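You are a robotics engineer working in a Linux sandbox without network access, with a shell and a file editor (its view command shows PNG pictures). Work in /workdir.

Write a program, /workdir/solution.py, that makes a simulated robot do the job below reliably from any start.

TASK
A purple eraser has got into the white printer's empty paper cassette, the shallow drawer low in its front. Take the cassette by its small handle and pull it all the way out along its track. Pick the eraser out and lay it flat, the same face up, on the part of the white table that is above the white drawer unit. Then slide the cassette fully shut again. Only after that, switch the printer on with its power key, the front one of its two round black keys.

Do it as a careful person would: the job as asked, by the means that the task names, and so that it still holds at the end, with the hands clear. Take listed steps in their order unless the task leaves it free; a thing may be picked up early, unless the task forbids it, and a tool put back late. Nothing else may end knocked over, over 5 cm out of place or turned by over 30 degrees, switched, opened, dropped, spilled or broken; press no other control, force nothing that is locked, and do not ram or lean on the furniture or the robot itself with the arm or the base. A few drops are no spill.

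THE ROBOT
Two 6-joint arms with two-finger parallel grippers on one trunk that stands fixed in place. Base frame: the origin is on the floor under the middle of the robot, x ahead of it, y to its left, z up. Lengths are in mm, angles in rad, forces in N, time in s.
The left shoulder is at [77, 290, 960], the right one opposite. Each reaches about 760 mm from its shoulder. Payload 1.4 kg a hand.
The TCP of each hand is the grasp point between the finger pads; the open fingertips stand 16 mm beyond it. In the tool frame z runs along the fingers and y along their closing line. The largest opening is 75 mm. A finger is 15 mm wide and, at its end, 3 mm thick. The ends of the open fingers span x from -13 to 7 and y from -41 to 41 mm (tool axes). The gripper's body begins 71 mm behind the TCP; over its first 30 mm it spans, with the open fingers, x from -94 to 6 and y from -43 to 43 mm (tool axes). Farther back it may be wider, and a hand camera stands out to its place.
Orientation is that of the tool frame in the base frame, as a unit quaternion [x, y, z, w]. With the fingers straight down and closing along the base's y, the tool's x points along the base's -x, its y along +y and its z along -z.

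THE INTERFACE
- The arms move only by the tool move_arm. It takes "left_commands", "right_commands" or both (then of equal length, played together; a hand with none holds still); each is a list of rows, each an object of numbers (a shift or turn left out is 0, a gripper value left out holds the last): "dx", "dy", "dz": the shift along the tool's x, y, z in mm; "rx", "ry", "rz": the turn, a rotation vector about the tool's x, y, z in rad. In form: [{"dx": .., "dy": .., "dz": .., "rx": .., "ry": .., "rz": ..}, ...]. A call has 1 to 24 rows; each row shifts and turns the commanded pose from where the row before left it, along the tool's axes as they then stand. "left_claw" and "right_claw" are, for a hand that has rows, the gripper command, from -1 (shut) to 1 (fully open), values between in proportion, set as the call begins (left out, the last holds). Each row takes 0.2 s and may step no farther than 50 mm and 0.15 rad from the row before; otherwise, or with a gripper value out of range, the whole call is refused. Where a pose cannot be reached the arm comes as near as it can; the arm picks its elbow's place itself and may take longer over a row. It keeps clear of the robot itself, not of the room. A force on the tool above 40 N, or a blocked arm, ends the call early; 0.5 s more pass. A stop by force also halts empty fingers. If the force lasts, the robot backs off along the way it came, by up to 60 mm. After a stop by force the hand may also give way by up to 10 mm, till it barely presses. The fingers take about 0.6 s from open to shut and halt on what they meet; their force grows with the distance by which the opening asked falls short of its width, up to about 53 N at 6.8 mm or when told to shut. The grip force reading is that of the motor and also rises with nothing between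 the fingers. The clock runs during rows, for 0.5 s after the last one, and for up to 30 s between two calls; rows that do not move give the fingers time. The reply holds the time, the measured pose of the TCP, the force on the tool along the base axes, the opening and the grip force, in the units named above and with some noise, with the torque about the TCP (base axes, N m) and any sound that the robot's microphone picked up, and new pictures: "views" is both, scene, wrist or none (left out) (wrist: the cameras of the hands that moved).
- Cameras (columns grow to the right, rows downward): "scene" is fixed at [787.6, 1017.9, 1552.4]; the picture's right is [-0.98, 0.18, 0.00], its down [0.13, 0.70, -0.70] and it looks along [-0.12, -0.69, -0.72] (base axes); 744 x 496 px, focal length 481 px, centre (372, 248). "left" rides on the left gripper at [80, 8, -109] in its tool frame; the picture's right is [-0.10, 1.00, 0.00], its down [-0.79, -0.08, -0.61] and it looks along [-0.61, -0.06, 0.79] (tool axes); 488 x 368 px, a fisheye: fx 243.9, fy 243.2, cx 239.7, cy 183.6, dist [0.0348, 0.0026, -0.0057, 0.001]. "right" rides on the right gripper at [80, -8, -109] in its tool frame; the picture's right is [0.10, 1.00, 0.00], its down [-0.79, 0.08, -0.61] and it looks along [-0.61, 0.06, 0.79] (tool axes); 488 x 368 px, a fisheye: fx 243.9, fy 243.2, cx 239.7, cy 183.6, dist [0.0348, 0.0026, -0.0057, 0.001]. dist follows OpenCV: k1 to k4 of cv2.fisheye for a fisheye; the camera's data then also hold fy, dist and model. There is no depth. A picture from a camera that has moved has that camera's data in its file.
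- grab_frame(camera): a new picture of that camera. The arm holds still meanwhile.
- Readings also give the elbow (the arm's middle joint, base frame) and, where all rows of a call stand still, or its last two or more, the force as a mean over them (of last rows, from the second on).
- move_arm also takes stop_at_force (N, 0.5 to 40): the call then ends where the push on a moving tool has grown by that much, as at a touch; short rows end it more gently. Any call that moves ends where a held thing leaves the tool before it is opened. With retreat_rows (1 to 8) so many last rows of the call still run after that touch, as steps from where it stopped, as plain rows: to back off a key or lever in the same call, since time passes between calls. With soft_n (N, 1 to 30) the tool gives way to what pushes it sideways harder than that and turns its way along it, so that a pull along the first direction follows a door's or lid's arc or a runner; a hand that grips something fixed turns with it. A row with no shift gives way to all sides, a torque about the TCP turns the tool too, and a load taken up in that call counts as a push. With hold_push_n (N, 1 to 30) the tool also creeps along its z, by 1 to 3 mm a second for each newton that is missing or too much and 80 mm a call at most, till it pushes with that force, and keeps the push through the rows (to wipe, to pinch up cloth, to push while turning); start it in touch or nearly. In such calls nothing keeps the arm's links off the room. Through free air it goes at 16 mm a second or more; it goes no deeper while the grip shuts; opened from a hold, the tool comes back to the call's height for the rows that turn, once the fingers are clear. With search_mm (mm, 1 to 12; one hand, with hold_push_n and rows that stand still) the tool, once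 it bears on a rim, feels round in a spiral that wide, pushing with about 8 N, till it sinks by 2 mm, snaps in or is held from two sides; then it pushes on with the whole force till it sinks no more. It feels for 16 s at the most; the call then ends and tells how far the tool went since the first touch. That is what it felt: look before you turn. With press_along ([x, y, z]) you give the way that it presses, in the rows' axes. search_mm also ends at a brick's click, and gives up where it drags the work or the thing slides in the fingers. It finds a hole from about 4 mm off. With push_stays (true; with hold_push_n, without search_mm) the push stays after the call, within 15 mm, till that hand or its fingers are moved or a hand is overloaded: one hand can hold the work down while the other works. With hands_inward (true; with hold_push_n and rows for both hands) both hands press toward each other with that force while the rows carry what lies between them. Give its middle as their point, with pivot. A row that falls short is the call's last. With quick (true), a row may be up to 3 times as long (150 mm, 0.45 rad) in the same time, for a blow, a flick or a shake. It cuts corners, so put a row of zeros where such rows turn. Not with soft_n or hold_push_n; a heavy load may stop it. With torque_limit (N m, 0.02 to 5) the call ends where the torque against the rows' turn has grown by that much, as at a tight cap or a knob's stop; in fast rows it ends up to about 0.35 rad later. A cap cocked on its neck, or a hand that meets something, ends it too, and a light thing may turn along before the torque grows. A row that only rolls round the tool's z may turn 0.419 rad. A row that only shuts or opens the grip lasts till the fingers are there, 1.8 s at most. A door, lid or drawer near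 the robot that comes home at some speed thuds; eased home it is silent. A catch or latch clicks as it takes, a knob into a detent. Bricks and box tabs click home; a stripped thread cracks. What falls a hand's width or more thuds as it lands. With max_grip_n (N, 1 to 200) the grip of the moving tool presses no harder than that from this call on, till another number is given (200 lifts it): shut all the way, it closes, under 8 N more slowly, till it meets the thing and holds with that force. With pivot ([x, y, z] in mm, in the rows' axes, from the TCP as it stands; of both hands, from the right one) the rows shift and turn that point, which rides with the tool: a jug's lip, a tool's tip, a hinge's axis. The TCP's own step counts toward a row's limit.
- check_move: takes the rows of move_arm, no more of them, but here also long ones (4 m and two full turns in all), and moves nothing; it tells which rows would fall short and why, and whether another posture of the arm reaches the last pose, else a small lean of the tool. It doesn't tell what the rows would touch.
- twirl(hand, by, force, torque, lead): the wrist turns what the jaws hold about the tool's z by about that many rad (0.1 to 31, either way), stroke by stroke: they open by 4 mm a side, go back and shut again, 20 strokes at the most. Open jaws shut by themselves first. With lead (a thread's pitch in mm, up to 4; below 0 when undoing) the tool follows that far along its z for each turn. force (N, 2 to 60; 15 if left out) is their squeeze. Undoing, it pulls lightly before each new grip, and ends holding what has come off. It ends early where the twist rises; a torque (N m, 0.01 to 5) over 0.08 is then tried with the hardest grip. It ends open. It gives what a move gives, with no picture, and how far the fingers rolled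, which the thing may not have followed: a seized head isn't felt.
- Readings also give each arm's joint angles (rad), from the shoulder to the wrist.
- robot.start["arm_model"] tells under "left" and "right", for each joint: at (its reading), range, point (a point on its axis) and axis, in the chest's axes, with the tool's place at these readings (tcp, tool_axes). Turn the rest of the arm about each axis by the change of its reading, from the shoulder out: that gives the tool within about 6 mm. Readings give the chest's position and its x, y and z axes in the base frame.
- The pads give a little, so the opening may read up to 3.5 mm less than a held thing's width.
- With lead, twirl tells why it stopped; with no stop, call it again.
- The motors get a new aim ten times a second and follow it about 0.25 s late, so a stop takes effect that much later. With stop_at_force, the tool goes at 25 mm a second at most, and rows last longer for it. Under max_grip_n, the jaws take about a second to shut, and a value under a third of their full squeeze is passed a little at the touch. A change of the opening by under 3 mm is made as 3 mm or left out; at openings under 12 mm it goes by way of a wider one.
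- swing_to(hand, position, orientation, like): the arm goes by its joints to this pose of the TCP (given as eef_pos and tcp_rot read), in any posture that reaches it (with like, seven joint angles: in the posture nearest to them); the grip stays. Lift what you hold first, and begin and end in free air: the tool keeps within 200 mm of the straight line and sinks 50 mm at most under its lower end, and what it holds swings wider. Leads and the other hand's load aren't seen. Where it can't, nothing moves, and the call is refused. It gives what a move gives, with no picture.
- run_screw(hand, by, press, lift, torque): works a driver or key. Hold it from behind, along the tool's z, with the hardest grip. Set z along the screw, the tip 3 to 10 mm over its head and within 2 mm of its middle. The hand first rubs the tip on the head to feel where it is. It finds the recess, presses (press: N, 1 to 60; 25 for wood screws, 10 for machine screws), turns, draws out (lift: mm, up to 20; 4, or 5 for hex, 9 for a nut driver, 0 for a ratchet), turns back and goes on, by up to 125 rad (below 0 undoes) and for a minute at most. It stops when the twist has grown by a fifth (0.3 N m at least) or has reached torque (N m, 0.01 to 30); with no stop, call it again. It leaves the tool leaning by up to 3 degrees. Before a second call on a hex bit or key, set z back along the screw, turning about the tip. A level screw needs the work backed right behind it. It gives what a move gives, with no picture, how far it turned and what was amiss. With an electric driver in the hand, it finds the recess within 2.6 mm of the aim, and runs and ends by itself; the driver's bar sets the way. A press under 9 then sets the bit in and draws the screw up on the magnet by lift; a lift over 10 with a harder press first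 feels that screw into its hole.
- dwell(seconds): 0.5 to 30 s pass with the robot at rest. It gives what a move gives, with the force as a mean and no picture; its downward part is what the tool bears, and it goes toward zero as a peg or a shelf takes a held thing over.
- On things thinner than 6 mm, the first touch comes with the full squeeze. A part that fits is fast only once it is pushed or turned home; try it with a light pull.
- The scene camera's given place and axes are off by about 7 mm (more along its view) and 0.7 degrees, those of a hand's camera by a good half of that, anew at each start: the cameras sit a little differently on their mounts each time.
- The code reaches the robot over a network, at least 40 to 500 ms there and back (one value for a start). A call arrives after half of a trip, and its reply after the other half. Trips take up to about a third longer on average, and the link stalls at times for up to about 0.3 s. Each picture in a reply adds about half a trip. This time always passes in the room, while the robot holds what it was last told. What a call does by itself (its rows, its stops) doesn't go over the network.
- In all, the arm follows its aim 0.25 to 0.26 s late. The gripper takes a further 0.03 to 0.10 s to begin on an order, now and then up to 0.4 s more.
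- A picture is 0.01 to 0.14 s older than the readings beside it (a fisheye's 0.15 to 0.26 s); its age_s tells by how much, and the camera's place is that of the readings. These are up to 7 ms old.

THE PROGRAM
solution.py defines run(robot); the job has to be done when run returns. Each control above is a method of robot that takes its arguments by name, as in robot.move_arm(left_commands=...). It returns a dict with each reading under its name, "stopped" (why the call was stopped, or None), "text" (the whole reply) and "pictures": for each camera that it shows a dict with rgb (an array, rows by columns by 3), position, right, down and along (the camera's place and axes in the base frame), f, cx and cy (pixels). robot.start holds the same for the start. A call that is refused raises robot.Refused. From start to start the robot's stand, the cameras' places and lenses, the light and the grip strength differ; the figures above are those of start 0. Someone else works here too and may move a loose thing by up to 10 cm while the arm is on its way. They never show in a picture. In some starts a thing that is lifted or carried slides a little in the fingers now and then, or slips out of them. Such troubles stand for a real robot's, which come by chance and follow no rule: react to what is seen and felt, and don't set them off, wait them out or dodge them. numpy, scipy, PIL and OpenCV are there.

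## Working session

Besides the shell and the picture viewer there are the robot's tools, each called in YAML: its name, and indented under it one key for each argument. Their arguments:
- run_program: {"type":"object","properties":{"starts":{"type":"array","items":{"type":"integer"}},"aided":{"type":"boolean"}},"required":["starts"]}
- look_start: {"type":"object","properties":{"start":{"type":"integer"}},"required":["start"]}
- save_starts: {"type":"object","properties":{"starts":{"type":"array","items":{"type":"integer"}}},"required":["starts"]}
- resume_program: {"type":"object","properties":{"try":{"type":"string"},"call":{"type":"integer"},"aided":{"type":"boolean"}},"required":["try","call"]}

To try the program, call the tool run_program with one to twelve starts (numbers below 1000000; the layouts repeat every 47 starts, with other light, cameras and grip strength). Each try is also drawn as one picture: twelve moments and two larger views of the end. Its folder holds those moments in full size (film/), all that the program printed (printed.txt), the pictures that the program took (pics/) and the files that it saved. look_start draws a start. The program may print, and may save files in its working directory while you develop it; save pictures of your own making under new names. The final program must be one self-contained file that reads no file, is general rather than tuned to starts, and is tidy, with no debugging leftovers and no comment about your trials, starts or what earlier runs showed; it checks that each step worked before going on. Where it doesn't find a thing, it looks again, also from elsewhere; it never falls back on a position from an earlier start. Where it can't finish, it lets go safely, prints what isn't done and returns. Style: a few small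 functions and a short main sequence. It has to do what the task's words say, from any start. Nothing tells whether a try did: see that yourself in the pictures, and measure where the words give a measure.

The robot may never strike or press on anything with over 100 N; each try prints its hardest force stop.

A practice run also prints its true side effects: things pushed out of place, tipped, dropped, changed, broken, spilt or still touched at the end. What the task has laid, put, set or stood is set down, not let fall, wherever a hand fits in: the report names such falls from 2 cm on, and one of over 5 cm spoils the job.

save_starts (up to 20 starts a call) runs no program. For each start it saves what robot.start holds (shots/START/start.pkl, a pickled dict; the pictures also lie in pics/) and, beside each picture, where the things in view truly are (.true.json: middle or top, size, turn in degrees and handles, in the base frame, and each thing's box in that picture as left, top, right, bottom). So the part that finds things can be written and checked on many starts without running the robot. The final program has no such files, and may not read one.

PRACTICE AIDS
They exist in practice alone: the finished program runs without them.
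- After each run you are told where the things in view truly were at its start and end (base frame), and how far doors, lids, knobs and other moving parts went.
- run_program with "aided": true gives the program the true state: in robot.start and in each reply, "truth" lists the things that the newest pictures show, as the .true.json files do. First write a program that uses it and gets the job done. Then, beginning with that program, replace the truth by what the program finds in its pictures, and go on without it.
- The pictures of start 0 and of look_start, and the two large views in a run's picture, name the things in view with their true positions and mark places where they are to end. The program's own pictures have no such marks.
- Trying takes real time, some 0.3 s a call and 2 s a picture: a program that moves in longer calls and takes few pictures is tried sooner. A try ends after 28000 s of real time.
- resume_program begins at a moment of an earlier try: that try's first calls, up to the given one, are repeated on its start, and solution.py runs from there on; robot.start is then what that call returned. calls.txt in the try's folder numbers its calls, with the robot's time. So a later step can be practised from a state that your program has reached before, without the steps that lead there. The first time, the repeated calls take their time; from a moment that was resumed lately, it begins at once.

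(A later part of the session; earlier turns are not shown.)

View /workdir/runs/022_start200/film.png

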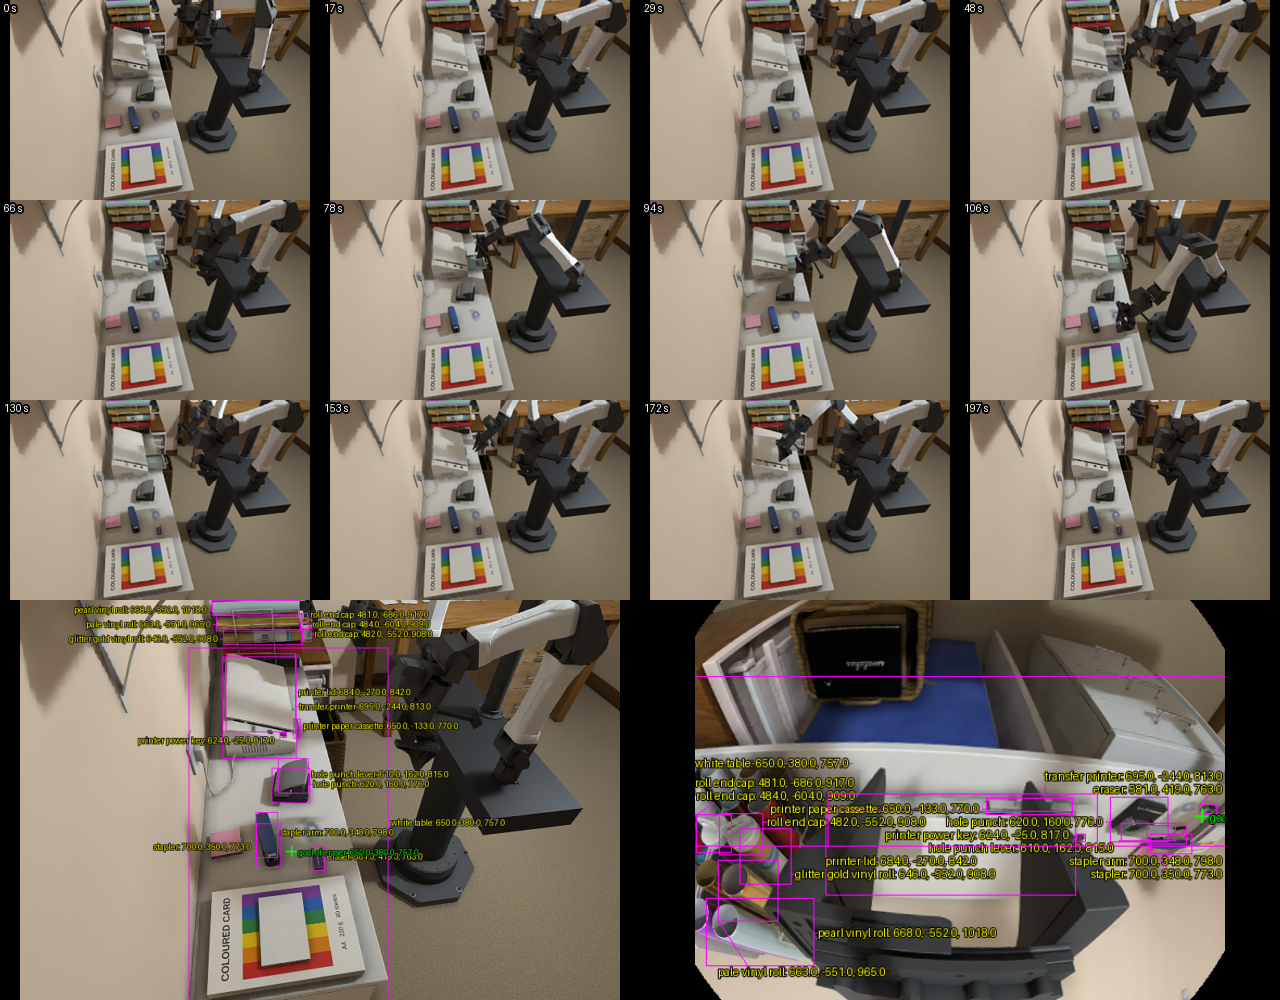

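```bash
cd /workdir && sed -n 400,760p solution.py
```

```text
    """Which of the eraser's edges neither the printer nor the cassette's walls hide."""
    return view.in_sight(view.x, edges, OVER_SLOT + cassette_walls(view.x[6]), 0)


def fit_sleeve(view, foot):
    """Fits of the sleeve, lying flat near foot, to the picture; x is its middle and its yaw."""
    def at(x, edges):
        return placed(edges, np.r_[x[:2], foot[2]], x[2])

    def visible(x):
        return SLEEVE_EDGES[unhidden(view, at(x, SLEEVE_EDGES))]

    def seen(x, edges):
        return view.seen(view.x, at(x, edges))

    starts = [np.r_[foot[:2], yaw] for yaw in range(0, 180, 15)]
    return [fit_edges(view.picture, visible, seen, x, x, np.array([8.0, 8.0, 25.0])) for x in starts]


def bare_end_support(view, foot, yaw):
    """How well the outline and the colour bear out that bare rubber stands out of the sleeve toward that yaw."""
    root, tip = (foot + heading(yaw) * d for d in (SLEEVE_LENGTH / 2 + 5, SLEEVE_OFFSET + ERASER_LENGTH / 2))
    side, eye = heading(yaw + 90) * ERASER_WIDTH / 2, view.camera(view.x)[0]
    near_face = np.linspace(root, tip, 7)[None, 2:6] + side * np.sign(side @ (eye - foot)) + 4.5 * Z
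    total = 3 * view.sample(view.picture.colour[0] - view.picture.colour[2], near_face).mean()
    for a, b in ((root + side, tip + side), (tip + side, tip - side), (tip - side, root - side)):
        ends = np.array([a, b]) + Z * ERASER_HEIGHT * (np.cross(Z, b - a) @ (eye - a) < 0)
        lines = [line(*ends[::way], tone) for way, tone in product((1, -1), (DARK, BLUE))]
        supports = [view.picture.support(*view.seen(view.x, edges), edges["tone"]) for edges in lines]
        total += max(np.where(unhidden(view, edges), s, 0.5).mean() for edges, s in zip(lines, supports))
    return total


def shows_lettering(view, foot, yaw):
    """Whether the sleeve's top is paler along its middle line than on both sides of it."""
    along, across = np.meshgrid(np.arange(-12, 13), np.arange(-8, 9))
    top = foot + ERASER_HEIGHT * Z + along[..., None] * heading(yaw) + across[..., None] * heading(yaw + 90)
    lines = view.sample(view.picture.colour[1], top).mean(1)
    return lines[6:11].max() - max(lines[:6].min(), lines[11:].min()) > 0.06


def find_eraser(view):
    """The eraser, if the view shows it lying flat in the cassette or on the table."""
    found = []
    for spot in purple_spots(view.picture):
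        x, y, _ = view.point(view.x, spot, TRAY_FLOOR + 8)
        floor = TRAY_FLOOR if 25 - view.x[6] < x < 45 and abs(y) < 80 else TABLE_TOP
        foot = view.point(view.x, spot, floor + 8) - 8 * Z
        if TABLE_FRONT - 30 < foot[0] < 200 and abs(foot[1]) < 800:
            found += [(fit, floor) for fit in fit_sleeve(view, foot)]
    fit, floor = max(found, key=lambda f: f[0].share, default=(None, None))
    if fit is None or fit.share < 0.6:
        return None
    foot = np.r_[fit.x[:2], floor]
    yaw = max(fit.x[2], fit.x[2] + 180, key=lambda yaw: bare_end_support(view, foot, yaw))
    return Eraser(foot + SLEEVE_OFFSET * heading(yaw), yaw, shows_lettering(view, foot, yaw))


def find_drawer_unit(view):
    """The y of the drawer unit's middle, if the view shows both its sides."""
    def visible(x):
        return UNIT_EDGES[view.in_sight(view.x, placed(UNIT_EDGES, x), [TABLE])]

    fit = best(fit_edges(view.picture, visible, lambda x, edges: view.seen(view.x, placed(edges, x)),
                         y * Y, y * Y, np.array([10.0, 30.0, 10.0])) for y in np.arange(-400.0, 900, 25))
    return fit.x[1] if fit.share > 0.6 and fit.score > 20 else None


class TableMap:
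    """How much bare table there is round each place. Shadows shift between views, things don't."""

    CELL, CORNER = 3.0, np.array([TABLE_FRONT + 12, 100, TABLE_TOP])

    def __init__(self):
        self.taken, self.clear = np.ones((70, 250), np.uint8), np.zeros((70, 250))

    def add(self, view):
        rows, columns = np.indices(self.taken.shape)
        points = self.CORNER + self.CELL * np.dstack([rows, columns, 0 * rows])
        tone = cv2.GaussianBlur(view.brightness(points), (0, 0), 0.8)
        shown = view.picture.shows(view.pixels(view.x, points.reshape(-1, 3))).reshape(tone.shape)
        bare = shown & (np.hypot(*np.gradient(tone)) < 0.035) & (tone > np.median(tone[shown]) - 0.6)
        self.taken &= cv2.dilate(np.uint8(~bare), np.ones((3, 3)))
        _, labels, stats, _ = cv2.connectedComponentsWithStats(self.taken)
        specks = stats[labels, cv2.CC_STAT_AREA] < 60
        self.clear = self.CELL * cv2.distanceTransform(np.uint8((self.taken == 0) | specks), cv2.DIST_L2, 5)

    def room(self, a, b):
        """The least room along the line from a to b."""
        cells = ((np.linspace(a, b, 30) - self.CORNER)[:, :2] / self.CELL).round().astype(int)
        return self.clear[tuple(cells.clip(0, np.array(self.clear.shape) - 1).T)].min()


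def display_tone(view):
    """The brightness of the display's line of lettering against the panel on both sides of it."""
    up, across = np.meshgrid([-14, -12, -2, 0, 2, 12, 14], np.arange(-15, 16))
    tone = view.brightness(DISPLAY + np.dstack([up * KEY_UP[2], across, -up * KEY_UP[0]]))
    return np.median(tone[:, 2:5].mean(1) - tone[:, [0, 1, 5, 6]].mean(1))


# ---------------------------------------------------------------- moving

SHOULDER, ELBOW, SHOULDER_PLAY = 1, 3, 16.0


def arm_posture(model, angles):
    """TCP, tool axes, and a point and the axis of each joint, in the chest's axes."""
    axes, origin, points, hinges = np.eye(3), np.zeros(3), [], []
    turns = turn(unit(model["axis"]) * (angles - model["at"])[:, None])
    for point, hinge, turned in zip(np.array(model["point"]), model["axis"], turns):
        points.append(origin + axes @ point)
        hinges.append(axes @ hinge)
        axes = axes @ turned
        origin = points[-1] - axes @ point
    return origin + axes @ model["tcp"], axes @ np.transpose(model["tool_axes"]), np.array(points), np.array(hinges)


class Hand:
    """One arm, moved in the desk frame.

    The joints trail, so each move goes by what is still missing. The shoulder has the most play,
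    so the hand comes down on a thing by that joint alone, turning it one way only.
    """

    def __init__(self, robot, side):
        self.robot, self.side, self.reply = robot, side, robot.start
        self.outward = 1 if side == "left" else -1
        self.model, self.chest = robot.start["arm_model"][side], np.transpose(robot.start["chest axes"])
        self.error, self.was_sinking = np.zeros(6), True
        shot, (position, axes) = robot.start["pictures"][side], self.read_pose()
        self.mount = ((shot["position"] - position) @ axes,
                      axes.T @ np.transpose([shot["right"], shot["down"], shot["along"]]))

    @property
    def opening(self):
        return self.reply[self.side + "_gripper_width"]

    @property
    def angles(self):
        return np.array(self.reply[self.side + "_joint angles"])

    @property
    def clicked(self):
        return "click" in str(self.reply.get("heard"))

    def read_pose(self):
        return (np.array(self.reply[self.side + "_eef_pos"], float),
                Rotation.from_quat(self.reply[self.side + "_tcp_rot"]).as_matrix())

    @property
    def position(self):
        return self.read_pose()[0] + self.error[:3]

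    @property
    def axes(self):
        return turn(self.error[3:]) @ self.read_pose()[1]

    def angles_for(self, position, axes):
        """The joint angles that come nearest to a pose."""
        position = (position - self.error[:3] - self.robot.start["chest position"]) @ self.chest
        axes = self.chest.T @ turn(-self.error[3:]) @ axes
        angles, (low, high) = np.array(self.model["at"]), np.transpose(self.model["range"])
        for _ in range(20):
            tcp, tool, points, hinges = arm_posture(self.model, angles)
            miss = np.r_[position - tcp, 200 * turn_between(tool, axes)]
            if np.linalg.norm(miss) < 0.3:
                return angles, True
            rates = np.c_[np.cross(hinges, tcp - points), 200 * hinges]
            change = np.linalg.solve(rates @ rates.T + 50 * np.eye(len(angles)), rates @ miss)
            angles = (angles + change / max(1, np.abs(change).max() / 0.4)).clip(low, high)
        return angles, False

    def bend(self, position, axes):
        """The elbow's angle at a pose, 0 where that is out of reach."""
        angles, reached = self.angles_for(position, axes)
        return angles[ELBOW] * reached

    def raised(self, position, axes, by):
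        """That pose, swung about the shoulder till it is so much higher."""
        tcp, _, points, hinges = arm_posture(self.model, self.angles_for(position, axes)[0])
        arm, hinge = self.chest @ (tcp - points[SHOULDER]), self.chest @ hinges[SHOULDER]
        swing = hinge * by / np.cross(hinge, arm)[2]
        return position + turn(swing) @ arm - arm, turn(turn(self.error[3:]) @ swing) @ axes

    def send(self, rows, opening=None, **options):
        if opening is not None:
            options[self.side + "_claw"] = min(opening / 37.5 - 1, 1.0)
        before = self.angles[SHOULDER]
        try:
            self.reply = self.robot.move_arm(**{self.side + "_commands": rows}, **options)
        except self.robot.Refused as refusal:
            raise Trouble(f"a move of the {self.side} arm was refused: {refusal}") from refusal
        if abs(self.angles[SHOULDER] - before) > 0.006:
            self.was_sinking = self.angles[SHOULDER] > before
        if self.reply["stopped"]:
            raise Trouble(f"the {self.side} arm was stopped: {self.reply['stopped']}")

    def shift(self, by, rotvec=np.zeros(3), step=45, **options):
        """Shift and turn along a straight line."""
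        count = int(max(1, np.ceil(np.linalg.norm(by) / step), np.ceil(np.linalg.norm(rotvec) / 0.12)))
        ahead, each = by @ self.read_pose()[1] / count, rotvec @ self.axes / count
        rows = [dict(zip(("dx", "dy", "dz", "rx", "ry", "rz"), map(float, [*ahead @ turn(i * each), *each])))
                for i in range(count)]
        for first in range(0, count, 24):
            self.send(rows[first:first + 24], **options)

    def move(self, position, axes, **options):
        self.shift(position - self.position, turn_between(self.axes, axes), **options)

    def grip(self, opening, force=200):
        self.send([{"dx": 0.0}] * 5, opening, max_grip_n=force)

    def rise(self, by, step=10):
        self.move(*self.raised(self.position, self.axes, by), step=step)

    def rise_to(self, level):
        for _ in range(5):
            if self.position[2] < level - 3:
                self.rise(level - self.position[2])

    def glide(self, position, axes):
        """Move there without dipping on the way."""
        if self.was_sinking and self.angles_for(position, axes)[0][SHOULDER] < self.angles[SHOULDER] - 0.01:
            self.rise(SHOULDER_PLAY)
        self.move(position, axes, step=15)

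    def sink_to(self, level, press=8.0, gentle=False):
        """Sink to that level, to a click, or till so many mm of command go into pressing; True at the level."""
        lost = -SHOULDER_PLAY * (1 if self.was_sinking else 3)
        while lost < press and self.position[2] > level + 0.8:
            before = self.position[2]
            by = min(before - level, 3 if gentle else max(0.6 * (before - level), 3))
            self.rise(-by, step=8)
            if self.clicked:
                return False
            gone = before - self.position[2]
            lost = 0 if gone > max(0.6 * by, 1.5) else lost + max(by - gone, 0.5)
        return lost < press

    def line_up(self, position, axes):
        """Get to where sinking leads to that pose."""
        for _ in range(6):
            height = self.position[2] - position[2]
            if np.linalg.norm(self.raised(position, axes, height)[0] - self.position) < 1.3:
                return
            self.move(*self.raised(position, axes, max(height, 24)), step=10)

    def hover(self, position, axes):
        """Come down from above till just over that pose."""
        for height in (28, 8):
            self.line_up(position, axes)
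            self.sink_to(position[2] + height)

    def picture(self):
        self.send([{"dx": 0.0}], views="wrist")
        return Picture(self.reply["pictures"][self.side])

    def calibrate(self):
        """Find how the camera sits on the hand, holding the open fingers against various backgrounds."""
        fits = []
        for pitch, yaw in ((50, 0), (55, 15), (40, -10), (62, -10), (20, 0)):
            self.move(np.array([430, 200 * self.outward, 970]), attitude(pitch, yaw), opening=75)
            fits.append(fit_mount(self.picture(), self.mount, self.opening))
            if fits[-1].share > 0.85:
                break
        if best(fits).share < 0.6:
            raise Trouble(f"the {self.side} camera can't make out its fingers")
        self.mount = best(fits).x

    def look(self, slide):
        """Take a picture and place it and the hand in the desk frame, by the readings if it shows too little."""
        view = View(self.picture(), self.read_pose(), self.mount, self.opening, np.r_[self.error, slide])
        view.locate()
        self.error = view.x[:6]
        return view


# ---------------------------------------------------------------- choosing a grasp

FINGERTIP = np.array([(7.4, 0, 12), (3, 0, 15.3), (-3, 0, 16), (-10, 0, 11)])
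FINGER_RIDGE = np.vstack([np.linspace((7.4, 2, 12), (7.8, 6.3, -15), 8),
                          np.linspace((7.8, 6.3, -15), (7.8, 22, -56), 9),
                          np.linspace((7.4, 0, 12), (7.8, 0, -56), 16),
                          np.linspace((-10, 2, 11), (-83, 18, -56), 24)])
PAD, PAD_SIDE, CAMERA_BODY = np.array([(0, 0, 12), (7.4, 0, 12), (89, 0, -121)])
TRAY_MIDDLE, RELAY_SPOT = np.array([-45.0, 0, TRAY_FLOOR]), np.array([-52.0, 32, TRAY_FLOOR])
RELAY_YAW, LANE_X, LANE_YAW, LAY_YAW, PRINTER_END = -40, -50.0, -35, 0, 170


def pose_at(foot, pitch, yaw):
    """The pose in which the middle of the pads is over the point foot and the fingertips just clear it."""
    axes = attitude(pitch, yaw)
    return foot - np.r_[axes[:2] @ PAD, (FINGERTIP @ axes[2]).min() - 1.5], axes


def has_room(position, axes, opening, slide, margin=2):
    """Whether the fingers, the gap between them and the camera keep clear of printer, cassette and table."""
    ridge, things = FINGER_RIDGE + Y * opening / 2, [*PRINTER, LID_LIP, *cassette_walls(slide)]
    gap = FINGERTIP[0] + np.outer(np.linspace(-0.5, 0.5, 15), Y * opening)
    fingers = position + np.vstack([ridge, gap, ridge * [1, -1, 1]]) @ axes.T
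    return distance(fingers, things).min() > margin and distance(position + axes @ CAMERA_BODY, [TABLE, *things]) > 18


def far_edge(middle, yaw):
    """The greatest x of the eraser."""
    return middle[0] + np.abs(heading(yaw)[:2]) @ [ERASER_LENGTH, ERASER_WIDTH] / 2


class Grasp(namedtuple("Grasp", "hand pitch yaw skew short aside run_up by_ends")):
    """A grasp by the eraser's ends or across it, askew at first and off its middle by short and aside.

    Where the fingers can't come straight down, they go in level over the last run_up mm.
    """

    @property
    def width(self):
        return ERASER_LENGTH if self.by_ends else ERASER_WIDTH

    @property
    def opening(self):
        angle = np.radians(abs(self.skew))
        return min(self.width / np.cos(angle) + 24 * np.tan(angle) + 16, 75)

    @property
    def cost(self):
        return (abs(self.skew) * (1 + 2 * self.by_ends) + abs(self.pitch - 39) + 25 * self.by_ends
                + 0.3 * abs(self.yaw) + 2 * abs(self.short) + 15 * abs(self.aside))

    def taking(self, foot, back=0):
        ahead = heading(self.yaw - self.skew)
        return pose_at(foot - (self.short + back) * ahead + self.aside * np.cross(Z, ahead), self.pitch, self.yaw)

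    def holding(self, foot, yaw):
        return pose_at(foot - self.short * heading(yaw), self.pitch, yaw)

    def overhang(self, position):
        """How far, with the hand at that position, the held eraser reaches in under the printer's front."""
        middle = position + attitude(self.pitch, self.yaw) @ PAD + self.short * heading(self.yaw)
        return max(far_edge(middle, self.yaw + 90 * self.by_ends) - 8, 0) * (middle[1] < PRINTER_END)

    def reaches(self, pose, slide, least_bend):
        return has_room(*pose, self.opening, slide, 1) and self.hand.bend(*pose) > least_bend

    def sinks_to(self, pose, slide):
        return all(has_room(*self.hand.raised(*pose, by), self.opening, slide) for by in (0, 10, 22, 36))


def grasps(hand, eraser):
    """All the grasps worth trying with that hand."""
    run_up = max(far_edge(eraser.foot, eraser.yaw) + 2, 0) * (eraser.foot[1] < PRINTER_END)
    across = [*product([0, 2], range(-30, 31, 5), (0, -15, 15, 22), (0, -4, 4)),
              *product([0, 2], (-38, 38), [18], (0, -4, 4))]
    by_ends = product([1, 3], (-10, -5, 0, 5, 10), (0, -4, -8, -12, 4, 8, 11), (0, -4, 4))
    for (quarter, skew, short, aside), pitch in product([*across, *by_ends], range(27, 61, 3)):
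        yaw = (eraser.yaw + 90 * quarter + skew + 180) % 360 - 180
        if abs(yaw) < 100 and (quarter % 2 == 0 or abs(short) + 0.6 * abs(skew) <= 12):
            yield Grasp(hand, pitch, yaw, skew, short, aside, run_up, quarter % 2)


def moves(left, right, eraser, spot):
    """(grasp, target, yaw there): straight to the spot, else to where the eraser is easier to take."""
```

```bash
cd /workdir && sed -n 760,1082p solution.py
```

```text
    """(grasp, target, yaw there): straight to the spot, else to where the eraser is easier to take."""
    choices = sorted([*grasps(left, eraser), *grasps(right, eraser)], key=lambda grasp: grasp.cost)
    firm = [grasp for grasp in choices if grasp.aside == 0 and abs(grasp.short) <= (4 if grasp.by_ends else 15)]
    relayed, centred = (np.linalg.norm(eraser.foot - place) < 15 for place in (RELAY_SPOT, TRAY_MIDDLE))
    yield from ((grasp, spot, LAY_YAW) for grasp in firm if grasp.hand is left and grasp.pitch < 55)
    if not relayed:
        yield from ((grasp, RELAY_SPOT, RELAY_YAW + 90 * grasp.by_ends) for grasp in firm if grasp.hand is right)
    yield from ((grasp, spot, LAY_YAW) for grasp in firm if grasp.hand is left)
    if not relayed and not centred:
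        yield from ((grasp, TRAY_MIDDLE + grasp.short * heading(grasp.yaw), grasp.yaw) for grasp in choices)


def plan_move(left, right, eraser, spot, slide):
    """The first of the moves that has room and is within reach at both its ends, or None."""
    for least_bend in (0.9, 0.7):
        for grasp, target, yaw in moves(left, right, eraser, spot):
            if grasp.reaches(grasp.taking(eraser.foot), slide, least_bend) \
                    and grasp.reaches(grasp.holding(target, yaw), slide, least_bend) \
                    and grasp.sinks_to(grasp.taking(eraser.foot, grasp.run_up), slide) \
                    and grasp.sinks_to(grasp.holding(target, yaw), slide):
                return grasp, target, yaw
    return None


def plan_swing(eraser):
    """Tool axes and places with which the side of the shut fingertips, set beside the eraser's inner end,
    holds it against the cassette's side wall and draws that end round toward the robot."""
    side = np.copysign(1, eraser.foot[1])
    along = heading(eraser.yaw) * np.copysign(1, side * heading(eraser.yaw)[1])
    front, axes = side * np.cross(Z, along), attitude(52, 0, 90 * side)
    end = eraser.foot - along * ERASER_LENGTH / 2 + 8 * Z
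    corner = end + along * ERASER_LENGTH + front * ERASER_WIDTH / 2
    pivot, angle = np.r_[corner[0], side * TRAY_SIDE, corner[2]], np.arcsin(along[0])
    beside = np.r_[min(end[0], 26), end[1] - (7 + ERASER_WIDTH / 2 * abs(along[0])) * side, end[2]]
    arc = [pivot - (ERASER_LENGTH - 8) * (np.sin(a) * X + side * np.cos(a) * Y)
           for a in np.linspace(angle + 0.1, 0.9, 5)]
    path = [*np.linspace(np.r_[min(end[0] - 20, -10), beside[1:]], beside, 4), np.r_[beside[0], arc[0][1:]], *arc]
    return axes, path - axes @ PAD_SIDE


def plan_press(left, right):
    """The hand, and the pose in which its shut fingertips touch the power key."""
    for least_bend, pitch, (hand, yaw) in product((1.0, 0.85, 0.7), range(39, 70, 3), ((left, -22), (right, 22))):
        axes = attitude(pitch, yaw)
        position = POWER_KEY - min(FINGERTIP @ axes.T, key=lambda tip: tip[2])
        if hand.bend(position, axes) > least_bend and has_room(position + 3 * Z, axes, 0, 0):
            return hand, (position, axes)
    raise Trouble("no hand reaches the power key")


# ---------------------------------------------------------------- the job

HANDLE_AXES = attitude(45, 0, 90)
SURVEYS = [((440, -60, 935), attitude(40, 0, 85)), ((420, -20, 950), attitude(25)),
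           ((420, -170, 950), attitude(25)), ((380, 30, 980), attitude(30, 15, 85)),
           ((380, -220, 980), attitude(30, 0, 85))]
OTHER_STANDPOINTS = np.array([(0, 0, 0), (-20, 15, 15), (-15, -20, 30), (-40, 0, 45)])


class Job:
    """The steps of the job. Each checks its result and raises Trouble where it can't be had."""

    def __init__(self, robot):
        self.left, self.right = Hand(robot, "left"), Hand(robot, "right")
        self.slide, self.table, self.unit_y, self.spot = 0.0, TableMap(), None, None

    def views(self, hand, position, axes, **options):
        """Views of the desk from that pose and, as more are wanted, from others near by."""
        for offset in OTHER_STANDPOINTS:
            hand.move(position + offset, axes, **options)
            view = hand.look(self.slide)
            if view.located:
                yield view

    def look_from(self, hand, position, axes, **options):
        for view in self.views(hand, position, axes, **options):
            return view
        raise Trouble(f"the {hand.side} camera can't make out the printer")

    def park(self, hand):
        hand.rise_to(880)
        home = np.array([330, 300 * hand.outward, 960]) + hand.error[:3]
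        hand.move(home, attitude(15), opening=75)

    def find_printer(self):
        self.left.calibrate()
        self.park(self.left)
        self.right.calibrate()
        for position, axes in SURVEYS:
            self.right.move(position + self.right.error[:3], axes)
            view = self.right.look(self.slide)
            if view.located:
                self.left.error[:2], self.slide = view.x[:2], view.x[6]
                return self.park(self.right)
        raise Trouble("the printer was not found")

    def find_unit(self):
        for y in (380, 480, 260):
            for view in self.views(self.left, np.array([-260, y, 950]), attitude(20, -10)):
                self.unit_y = find_drawer_unit(view)
                if self.unit_y is not None:
                    return
        raise Trouble("the drawer unit was not found")

    def find_spot(self):
        """Choose a bare place over the drawer unit that is open toward the table's front."""
        places = [np.array([x, self.unit_y + y, TABLE_TOP]) for x in (-5, 10, 25) for y in range(-160, 161, 10)]

        def room(place):
            return self.table.room(place, np.r_[LANE_X, place[1:]])

        for count, y in enumerate((60, -20, -100, 20, -60, 100), 1):
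            self.table.add(self.look_from(self.left, np.array([-95, self.unit_y + y, 905]), attitude(35, -5)))
            self.spot = max(places, key=lambda place: min(room(place), 50) - 0.02 * place[1] - 0.2 * abs(place[0] - 10))
            if count >= 3 and room(self.spot) > 50 - 3 * count:
                return
        raise Trouble("there is no bare place on the table above the drawer unit")

    def look_at_handle(self, back):
        position = HANDLE - self.slide * X - back * HANDLE_AXES[:, 2]
        self.slide = self.look_from(self.right, position, HANDLE_AXES, opening=19).x[6].clip(0, TRAVEL)

    def take_handle(self):
        self.look_at_handle(45)
        for back in (32, 20, 12, 6):
            self.right.move(HANDLE - self.slide * X - back * HANDLE_AXES[:, 2], HANDLE_AXES, step=6)
        self.right.grip(0)
        if not 2.5 < self.right.opening < 9:
            raise Trouble("the handle was missed")

    def run_cassette(self, goal):
        """With the handle held, draw the cassette along its track till it meets the stop."""
        hand, length = self.right, abs(goal - self.slide)
        way, start, origin = X * np.sign(self.slide - goal), self.right.position, self.slide
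        gone, idle = 0.0, 0
        try:
            hand.shift(way * max(length - 6, 0), step=9)
            for _ in range(12):
                before = (hand.position - start) @ way
                hand.shift(4 * way, step=2)
                gone = (hand.position - start) @ way
                idle = idle + 1 if gone - before < 1.2 and gone > length - 3 else 0
                home = hand.clicked or idle > 3 if goal == 0 else idle > 0
                if home or hand.opening < 2.5 or gone > length + 3:
                    break
            hand.shift(-3 * way)
        finally:
            self.slide = np.clip(origin - (hand.position - start)[0], 0, TRAVEL)

    def set_cassette(self, goal):
        """Slide the cassette by its handle till a picture shows it that far out."""
        hand = self.right
        self.park(self.left)
        hand.move(HANDLE - self.slide * X + [-90, 0, 130], HANDLE_AXES)
        self.look_at_handle(90)
        for _ in range(4):
            with suppress(Trouble):
                self.take_handle()
                self.run_cassette(goal)
            hand.grip(19)
            hand.shift(-25 * HANDLE_AXES[:, 2], step=8)
            self.look_at_handle(70)
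            if abs(self.slide - goal) < 2:
                return self.park(hand)
        raise Trouble(f"the cassette stands {abs(self.slide - goal):.0f} mm short of its stop")

    def sightings(self, near):
        """The eraser as seen from one standpoint after another, first from the one nearest to that place."""
        stands = [((-120, 90, 905), -45), ((-110, 230, 900), -25), ((-90, self.spot[1] - 40, 900), -5)]
        stands.sort(key=lambda stand: abs(stand[0][1] - near[1]))
        for offset, (position, yaw) in product(OTHER_STANDPOINTS, stands):
            view = self.look_from(self.left, position + offset, attitude(38, yaw), opening=75)
            self.slide = min(view.x[6], TRAVEL)
            eraser = find_eraser(view)
            if eraser:
                yield eraser

    def pick(self, grasp, eraser):
        """Check from close by that the eraser still lies there, then grip it."""
        hand, back = grasp.hand, grasp.run_up
        hand.move(*hand.raised(*grasp.taking(eraser.foot, back), 120), opening=grasp.opening)
        hand.move(*hand.raised(*grasp.taking(eraser.foot, back), 62), step=20)
        now = find_eraser(hand.look(self.slide))
        if not now or np.linalg.norm(now.foot - eraser.foot) > 8 or abs(heading(now.yaw) @ heading(eraser.yaw)) < 0.98:
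            raise Trouble("the eraser has been moved")
        (start, axes), (position, _) = grasp.taking(now.foot, back), grasp.taking(now.foot)
        hand.hover(start, axes)
        try:
            for place in np.linspace(start, position, 4) if back > 2 else []:
                hand.move(place + Z, axes, step=4)
            hand.sink_to(position[2])
            if np.linalg.norm(hand.position - position) > 6:
                raise Trouble("the fingers don't get down beside the eraser")
            hand.grip(0, 30)
        finally:
            hand.shift(start - position + 0.25 * back * Z, step=5)

    def swing_out(self, eraser):
        """Turn an eraser that lies too far in or too near a wall, so that the fingers fit round its end."""
        hand, (axes, path) = self.right, plan_swing(eraser)
        hand.move(*hand.raised(path[0], axes, 120), opening=0)
        self.look_from(hand, *hand.raised(path[0], axes, 62), step=20)
        hand.hover(path[0], axes)
        try:
            for place in path:
                hand.move(place, axes, step=4)
        finally:
            hand.shift(-15 * axes[:, 0] - 15 * axes[:, 2], step=5)

    def route(self, source, target, yaw):
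        """Feet and yaws along which the eraser is carried: low along the table's front, if that is bare."""
        over_rim = TRAY_RIM + 12
        if target[2] == TRAY_FLOOR:
            return [(np.r_[target[:2], over_rim], yaw)]
        first, last = np.array([LANE_X, max(source[1], 135), over_rim]), np.r_[LANE_X, target[1:]]
        height = TABLE_TOP + (18 if self.table.room(first, last) > 15 else 100)
        route = [(first, LANE_YAW)] if source[1] < 135 else []
        for y in np.linspace(first[1], last[1], 2 + int(abs(last[1] - first[1]) / 90))[1:]:
            route.append((np.array([LANE_X, y, height]), np.interp(y - last[1], (-200, 0), (LANE_YAW, yaw))))
        return route + [(target + 18 * Z, yaw)]

    def carry(self, grasp, source, target, yaw):
        """Draw the held eraser clear of the printer, lift it and bring it to just over the target."""
        hand = grasp.hand
        for _ in range(3):
            if grasp.overhang(hand.position) > 2:
                hand.shift(-grasp.overhang(hand.position) * X, step=5)
        lift = TRAY_RIM + 12 if source[1] < PRINTER_END else TABLE_TOP + 18
        hand.rise_to(grasp.taking(np.r_[source[:2], lift])[0][2])
        for waypoint in self.route(source, target, yaw):
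            if abs(hand.opening - grasp.width) > 8:
                raise Trouble("the eraser is not in the hand")
            hand.glide(*grasp.holding(*waypoint))
        hand.hover(*grasp.holding(target, yaw))

    def let_go(self, hand):
        """Set down what the fingers hold, open them and rise."""
        if hand.opening > 8 and hand.reply[hand.side + "_grip_force"] > 8:
            with suppress(Trouble):
                hand.sink_to(TABLE_TOP - 5, gentle=True)
            hand.grip(min(hand.opening + 16, 75))
        hand.rise_to(880)

    def lies_on_spot(self, eraser):
        x, y, z = eraser.foot
        return z == TABLE_TOP and x > TABLE_FRONT + 56 and abs(y - self.unit_y) < UNIT_WIDTH / 2 - 50

    def try_moving(self, eraser):
        """Take the eraser to the spot, or at least to where it is easier to take; gives where the hand let go."""
        move = plan_move(self.left, self.right, eraser, self.spot, self.slide)
        if not move and (eraser.foot[2] != TRAY_FLOOR or eraser.foot[0] < TRAY_MIDDLE[0]):
            raise Trouble("no hand can get a grip on the eraser where it lies")
        hand = move[0].hand if move else self.right
        if hand is self.right:
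            self.park(self.left)
        with suppress(Trouble):
            if move:
                self.pick(move[0], eraser)
                self.carry(move[0], eraser.foot, *move[1:])
            else:
                self.swing_out(eraser)
        self.let_go(hand)
        position = hand.position
        if hand is self.right:
            self.park(hand)
        return position

    def move_eraser(self):
        """Look, act on what is seen, and look again, till the eraser lies over the drawer unit."""
        near, lettered = HANDLE, False
        for _ in range(10):
            sightings = self.sightings(near)
            eraser = next(sightings, None)
            if eraser and self.lies_on_spot(eraser):
                if lettered and not eraser.lettered and not any(again.lettered for again in sightings):
                    raise Trouble("the eraser has turned over")
                return
            if self.slide < TRAVEL - 6:
                self.set_cassette(TRAVEL)
            elif eraser:
                near, lettered = self.try_moving(eraser), lettered or eraser.lettered
            else:
                raise Trouble("the eraser is nowhere to be seen lying flat")
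        raise Trouble("the eraser could not be laid on the table")

    def switch_on(self):
        """Press the power key till the display is lit. The key toggles, so each press ends at its click."""
        hand, (position, axes) = plan_press(self.left, self.right)
        self.look_from(hand, position + [-80, 0, 90], axes, opening=0)
        above = hand.raised(position, axes, 55)
        blank = display_tone(self.look_from(hand, *above, step=20))
        for _ in range(5):
            with suppress(Trouble):
                hand.hover(position, axes)
                hand.sink_to(position[2] - 10, press=90, gentle=True)
            hand.rise_to(position[2] + 40)
            if abs(display_tone(self.look_from(hand, *above, step=20)) - blank) > 0.045:
                return self.park(hand)
        raise Trouble("the display stays blank")

    def withdraw(self):
        for hand in (self.left, self.right):
            with suppress(Trouble):
                self.let_go(hand)
                self.park(hand)


def run(robot):
    job = Job(robot)
    steps = [("find the printer", job.find_printer),
             ("find the drawer unit", job.find_unit),
             ("find a place for the eraser", job.find_spot),
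             ("pull the cassette out", lambda: job.set_cassette(TRAVEL)),
             ("lay the eraser on the table", job.move_eraser),
             ("shut the cassette", lambda: job.set_cassette(0.0)),
             ("switch the printer on", job.switch_on)]
    for number, (_, step) in enumerate(steps):
        try:
            step()
        except Trouble as trouble:
            job.withdraw()
            print(f"Stopped because {trouble}. Not done:", ", ".join(name for name, _ in steps[number:]))
            return
```

```bash
cd /workdir && cat > chk.py <<'E'
import sys, glob, cv2, numpy as np
run=sys.argv[1]
dirs=sorted(glob.glob(f'runs/{run}_start*'))
def tile(fs, name, cols=4):
    ims=[]
    for d,f in fs:
        im=cv2.imread(f)[::-1,::-1].copy()
        cv2.putText(im,d.split('start')[-1]+' '+f.split('/')[-1],(5,20),0,0.6,(0,0,255),2)
        ims.append(im)
    while len(ims)%cols: ims.append(0*ims[0])
    cv2.imwrite(name,np.vstack([np.hstack(ims[i:i+cols]) for i in range(0,len(ims),cols)]))
tile([(d,sorted(glob.glob(d+'/pics/*_right.png'))[-1]) for d in dirs],'pics/chk_right.png')
tile([(d,sorted(glob.glob(d+'/pics/*_left.png'))[-1]) for d in dirs],'pics/chk_left.png')
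E
python chk.py 022
```

```text
(no output)
```

View /workdir/pics/chk_right.png

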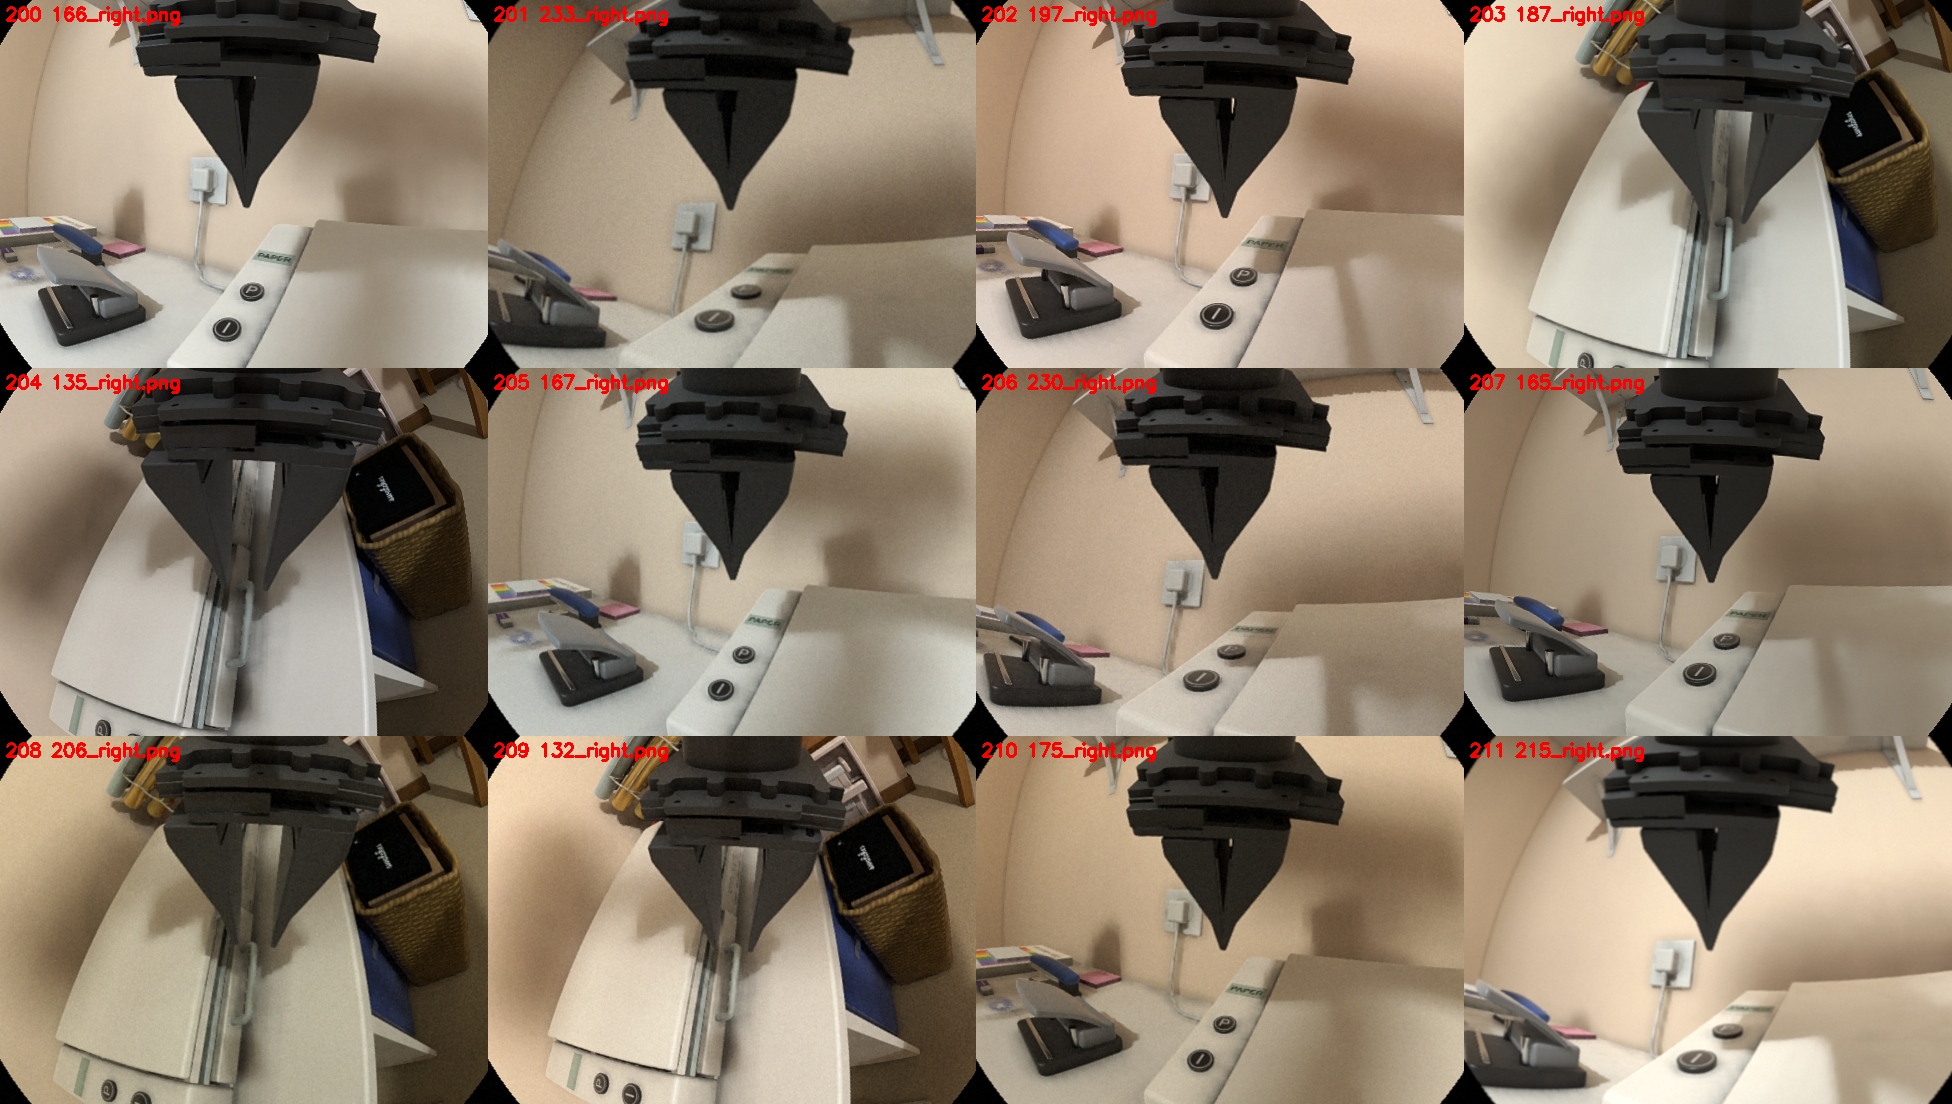

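View /workdir/pics/chk_left.png

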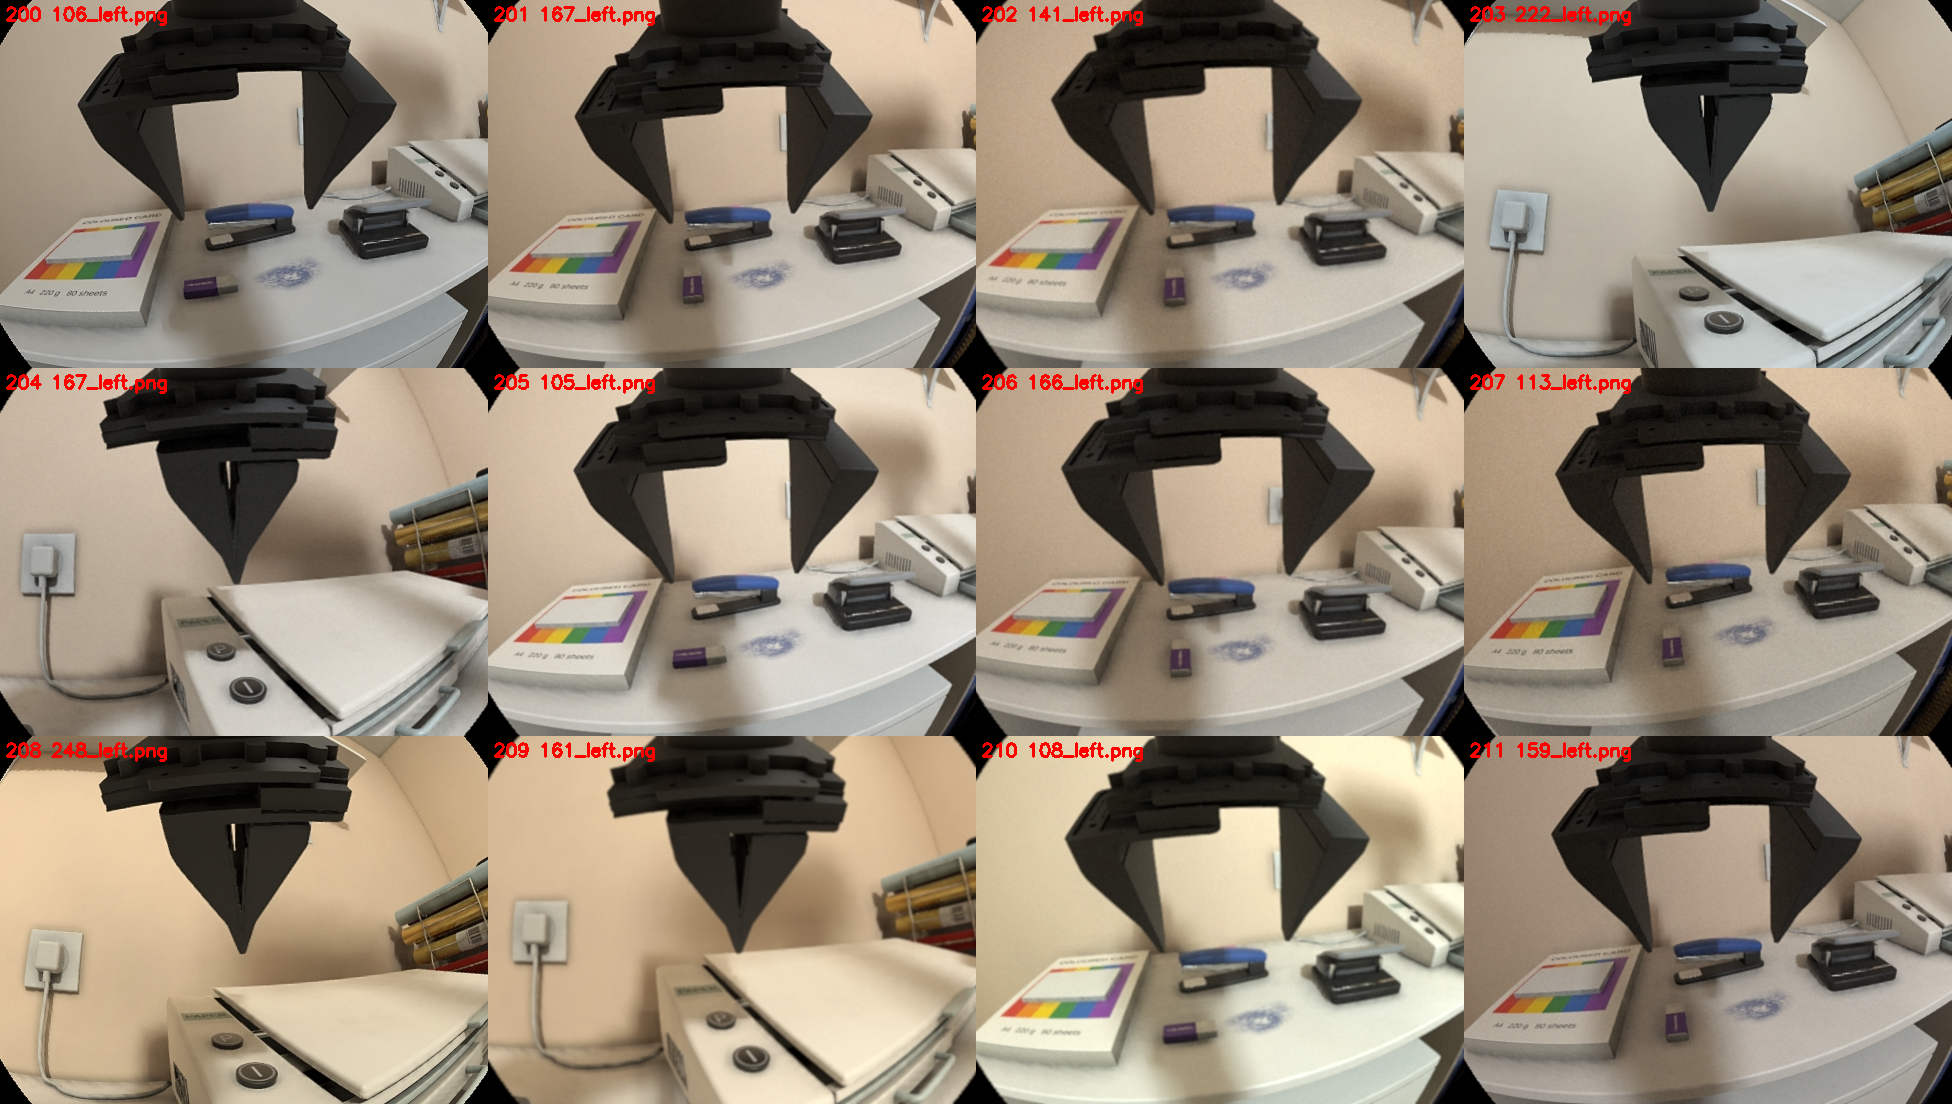

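```bash
cd /workdir && cat > chk2.py <<'E'
import sys, glob, cv2, numpy as np
run=sys.argv[1]
dirs=sorted(glob.glob(f'runs/{run}_start*'))
def purple(im):
    c=np.log(cv2.GaussianBlur(im.astype(np.float32),(0,0),0.9)+12); b,g,r=c.transpose(2,0,1)
    m=((r+b)/2-g>0.17)&(r-g>0.05)&(b-g>0.03)
    n,_,st,ce=cv2.connectedComponentsWithStats(np.uint8(m))
    return [(ce[i],st[i]) for i in range(1,n) if st[i,4]>60]
def crop(im,c,w,h,s):
    p=cv2.copyMakeBorder(im,h,h,w,w,cv2.BORDER_CONSTANT)
    x,y=int(c[0])+w,int(c[1])+h
    o=p[y-h//2:y+h//2,x-w//2:x+w//2]
    o=np.uint8(np.clip(o*(235/np.percentile(o,98)),0,255))
    return cv2.resize(o,None,fx=s,fy=s,interpolation=cv2.INTER_CUBIC)
def green(im):
    c=np.log(cv2.GaussianBlur(im.astype(np.float32),(0,0),2.0)+12); b,g,r=c.transpose(2,0,1)
    t=g-r; t=t-cv2.GaussianBlur(t,(0,0),15); t[:235]=-1; t[300:]=-1; t[:,:150]=-1; t[:,330:]=-1
    y,x=np.unravel_index(cv2.blur(t,(25,5)).argmax(),t.shape); return x,y
tiles=[]
for d in dirs:
    fs=sorted(glob.glob(d+'/pics/*_left.png')+glob.glob(d+'/pics/*_right.png'))
    last=cv2.imread(fs[-1])[::-1,::-1].copy()
    side=fs[-1].split('_')[-1]
    prev=cv2.imread([f for f in fs if f.endswith(side)][-2])[::-1,::-1].copy()
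    er=None
    for f in [f for f in fs if 'left' in f][::-1]:
        im=cv2.imread(f)[::-1,::-1].copy()
        sp=[(c,s) for c,s in purple(im) if c[1]>265 and 150<c[0]<260]
        if sp: er=crop(im,max(sp,key=lambda t:t[1][4])[0],80,60,3); break
    if er is None: er=np.zeros((180,240,3),np.uint8)
    t=np.hstack([np.vstack([crop(prev,green(prev),80,30,3),crop(last,green(last),80,30,3)]),er])
    cv2.putText(t,d.split('start')[-1],(245,18),0,0.6,(0,0,255),2)
    tiles.append(cv2.copyMakeBorder(t,3,3,3,3,cv2.BORDER_CONSTANT))
while len(tiles)%3: tiles.append(0*tiles[0])
cv2.imwrite(f'pics/chk_zoom_{run}.png',np.vstack([np.hstack(tiles[i:i+3]) for i in range(0,len(tiles),3)]))
E
python chk2.py 022
```

```text
(no output)
```

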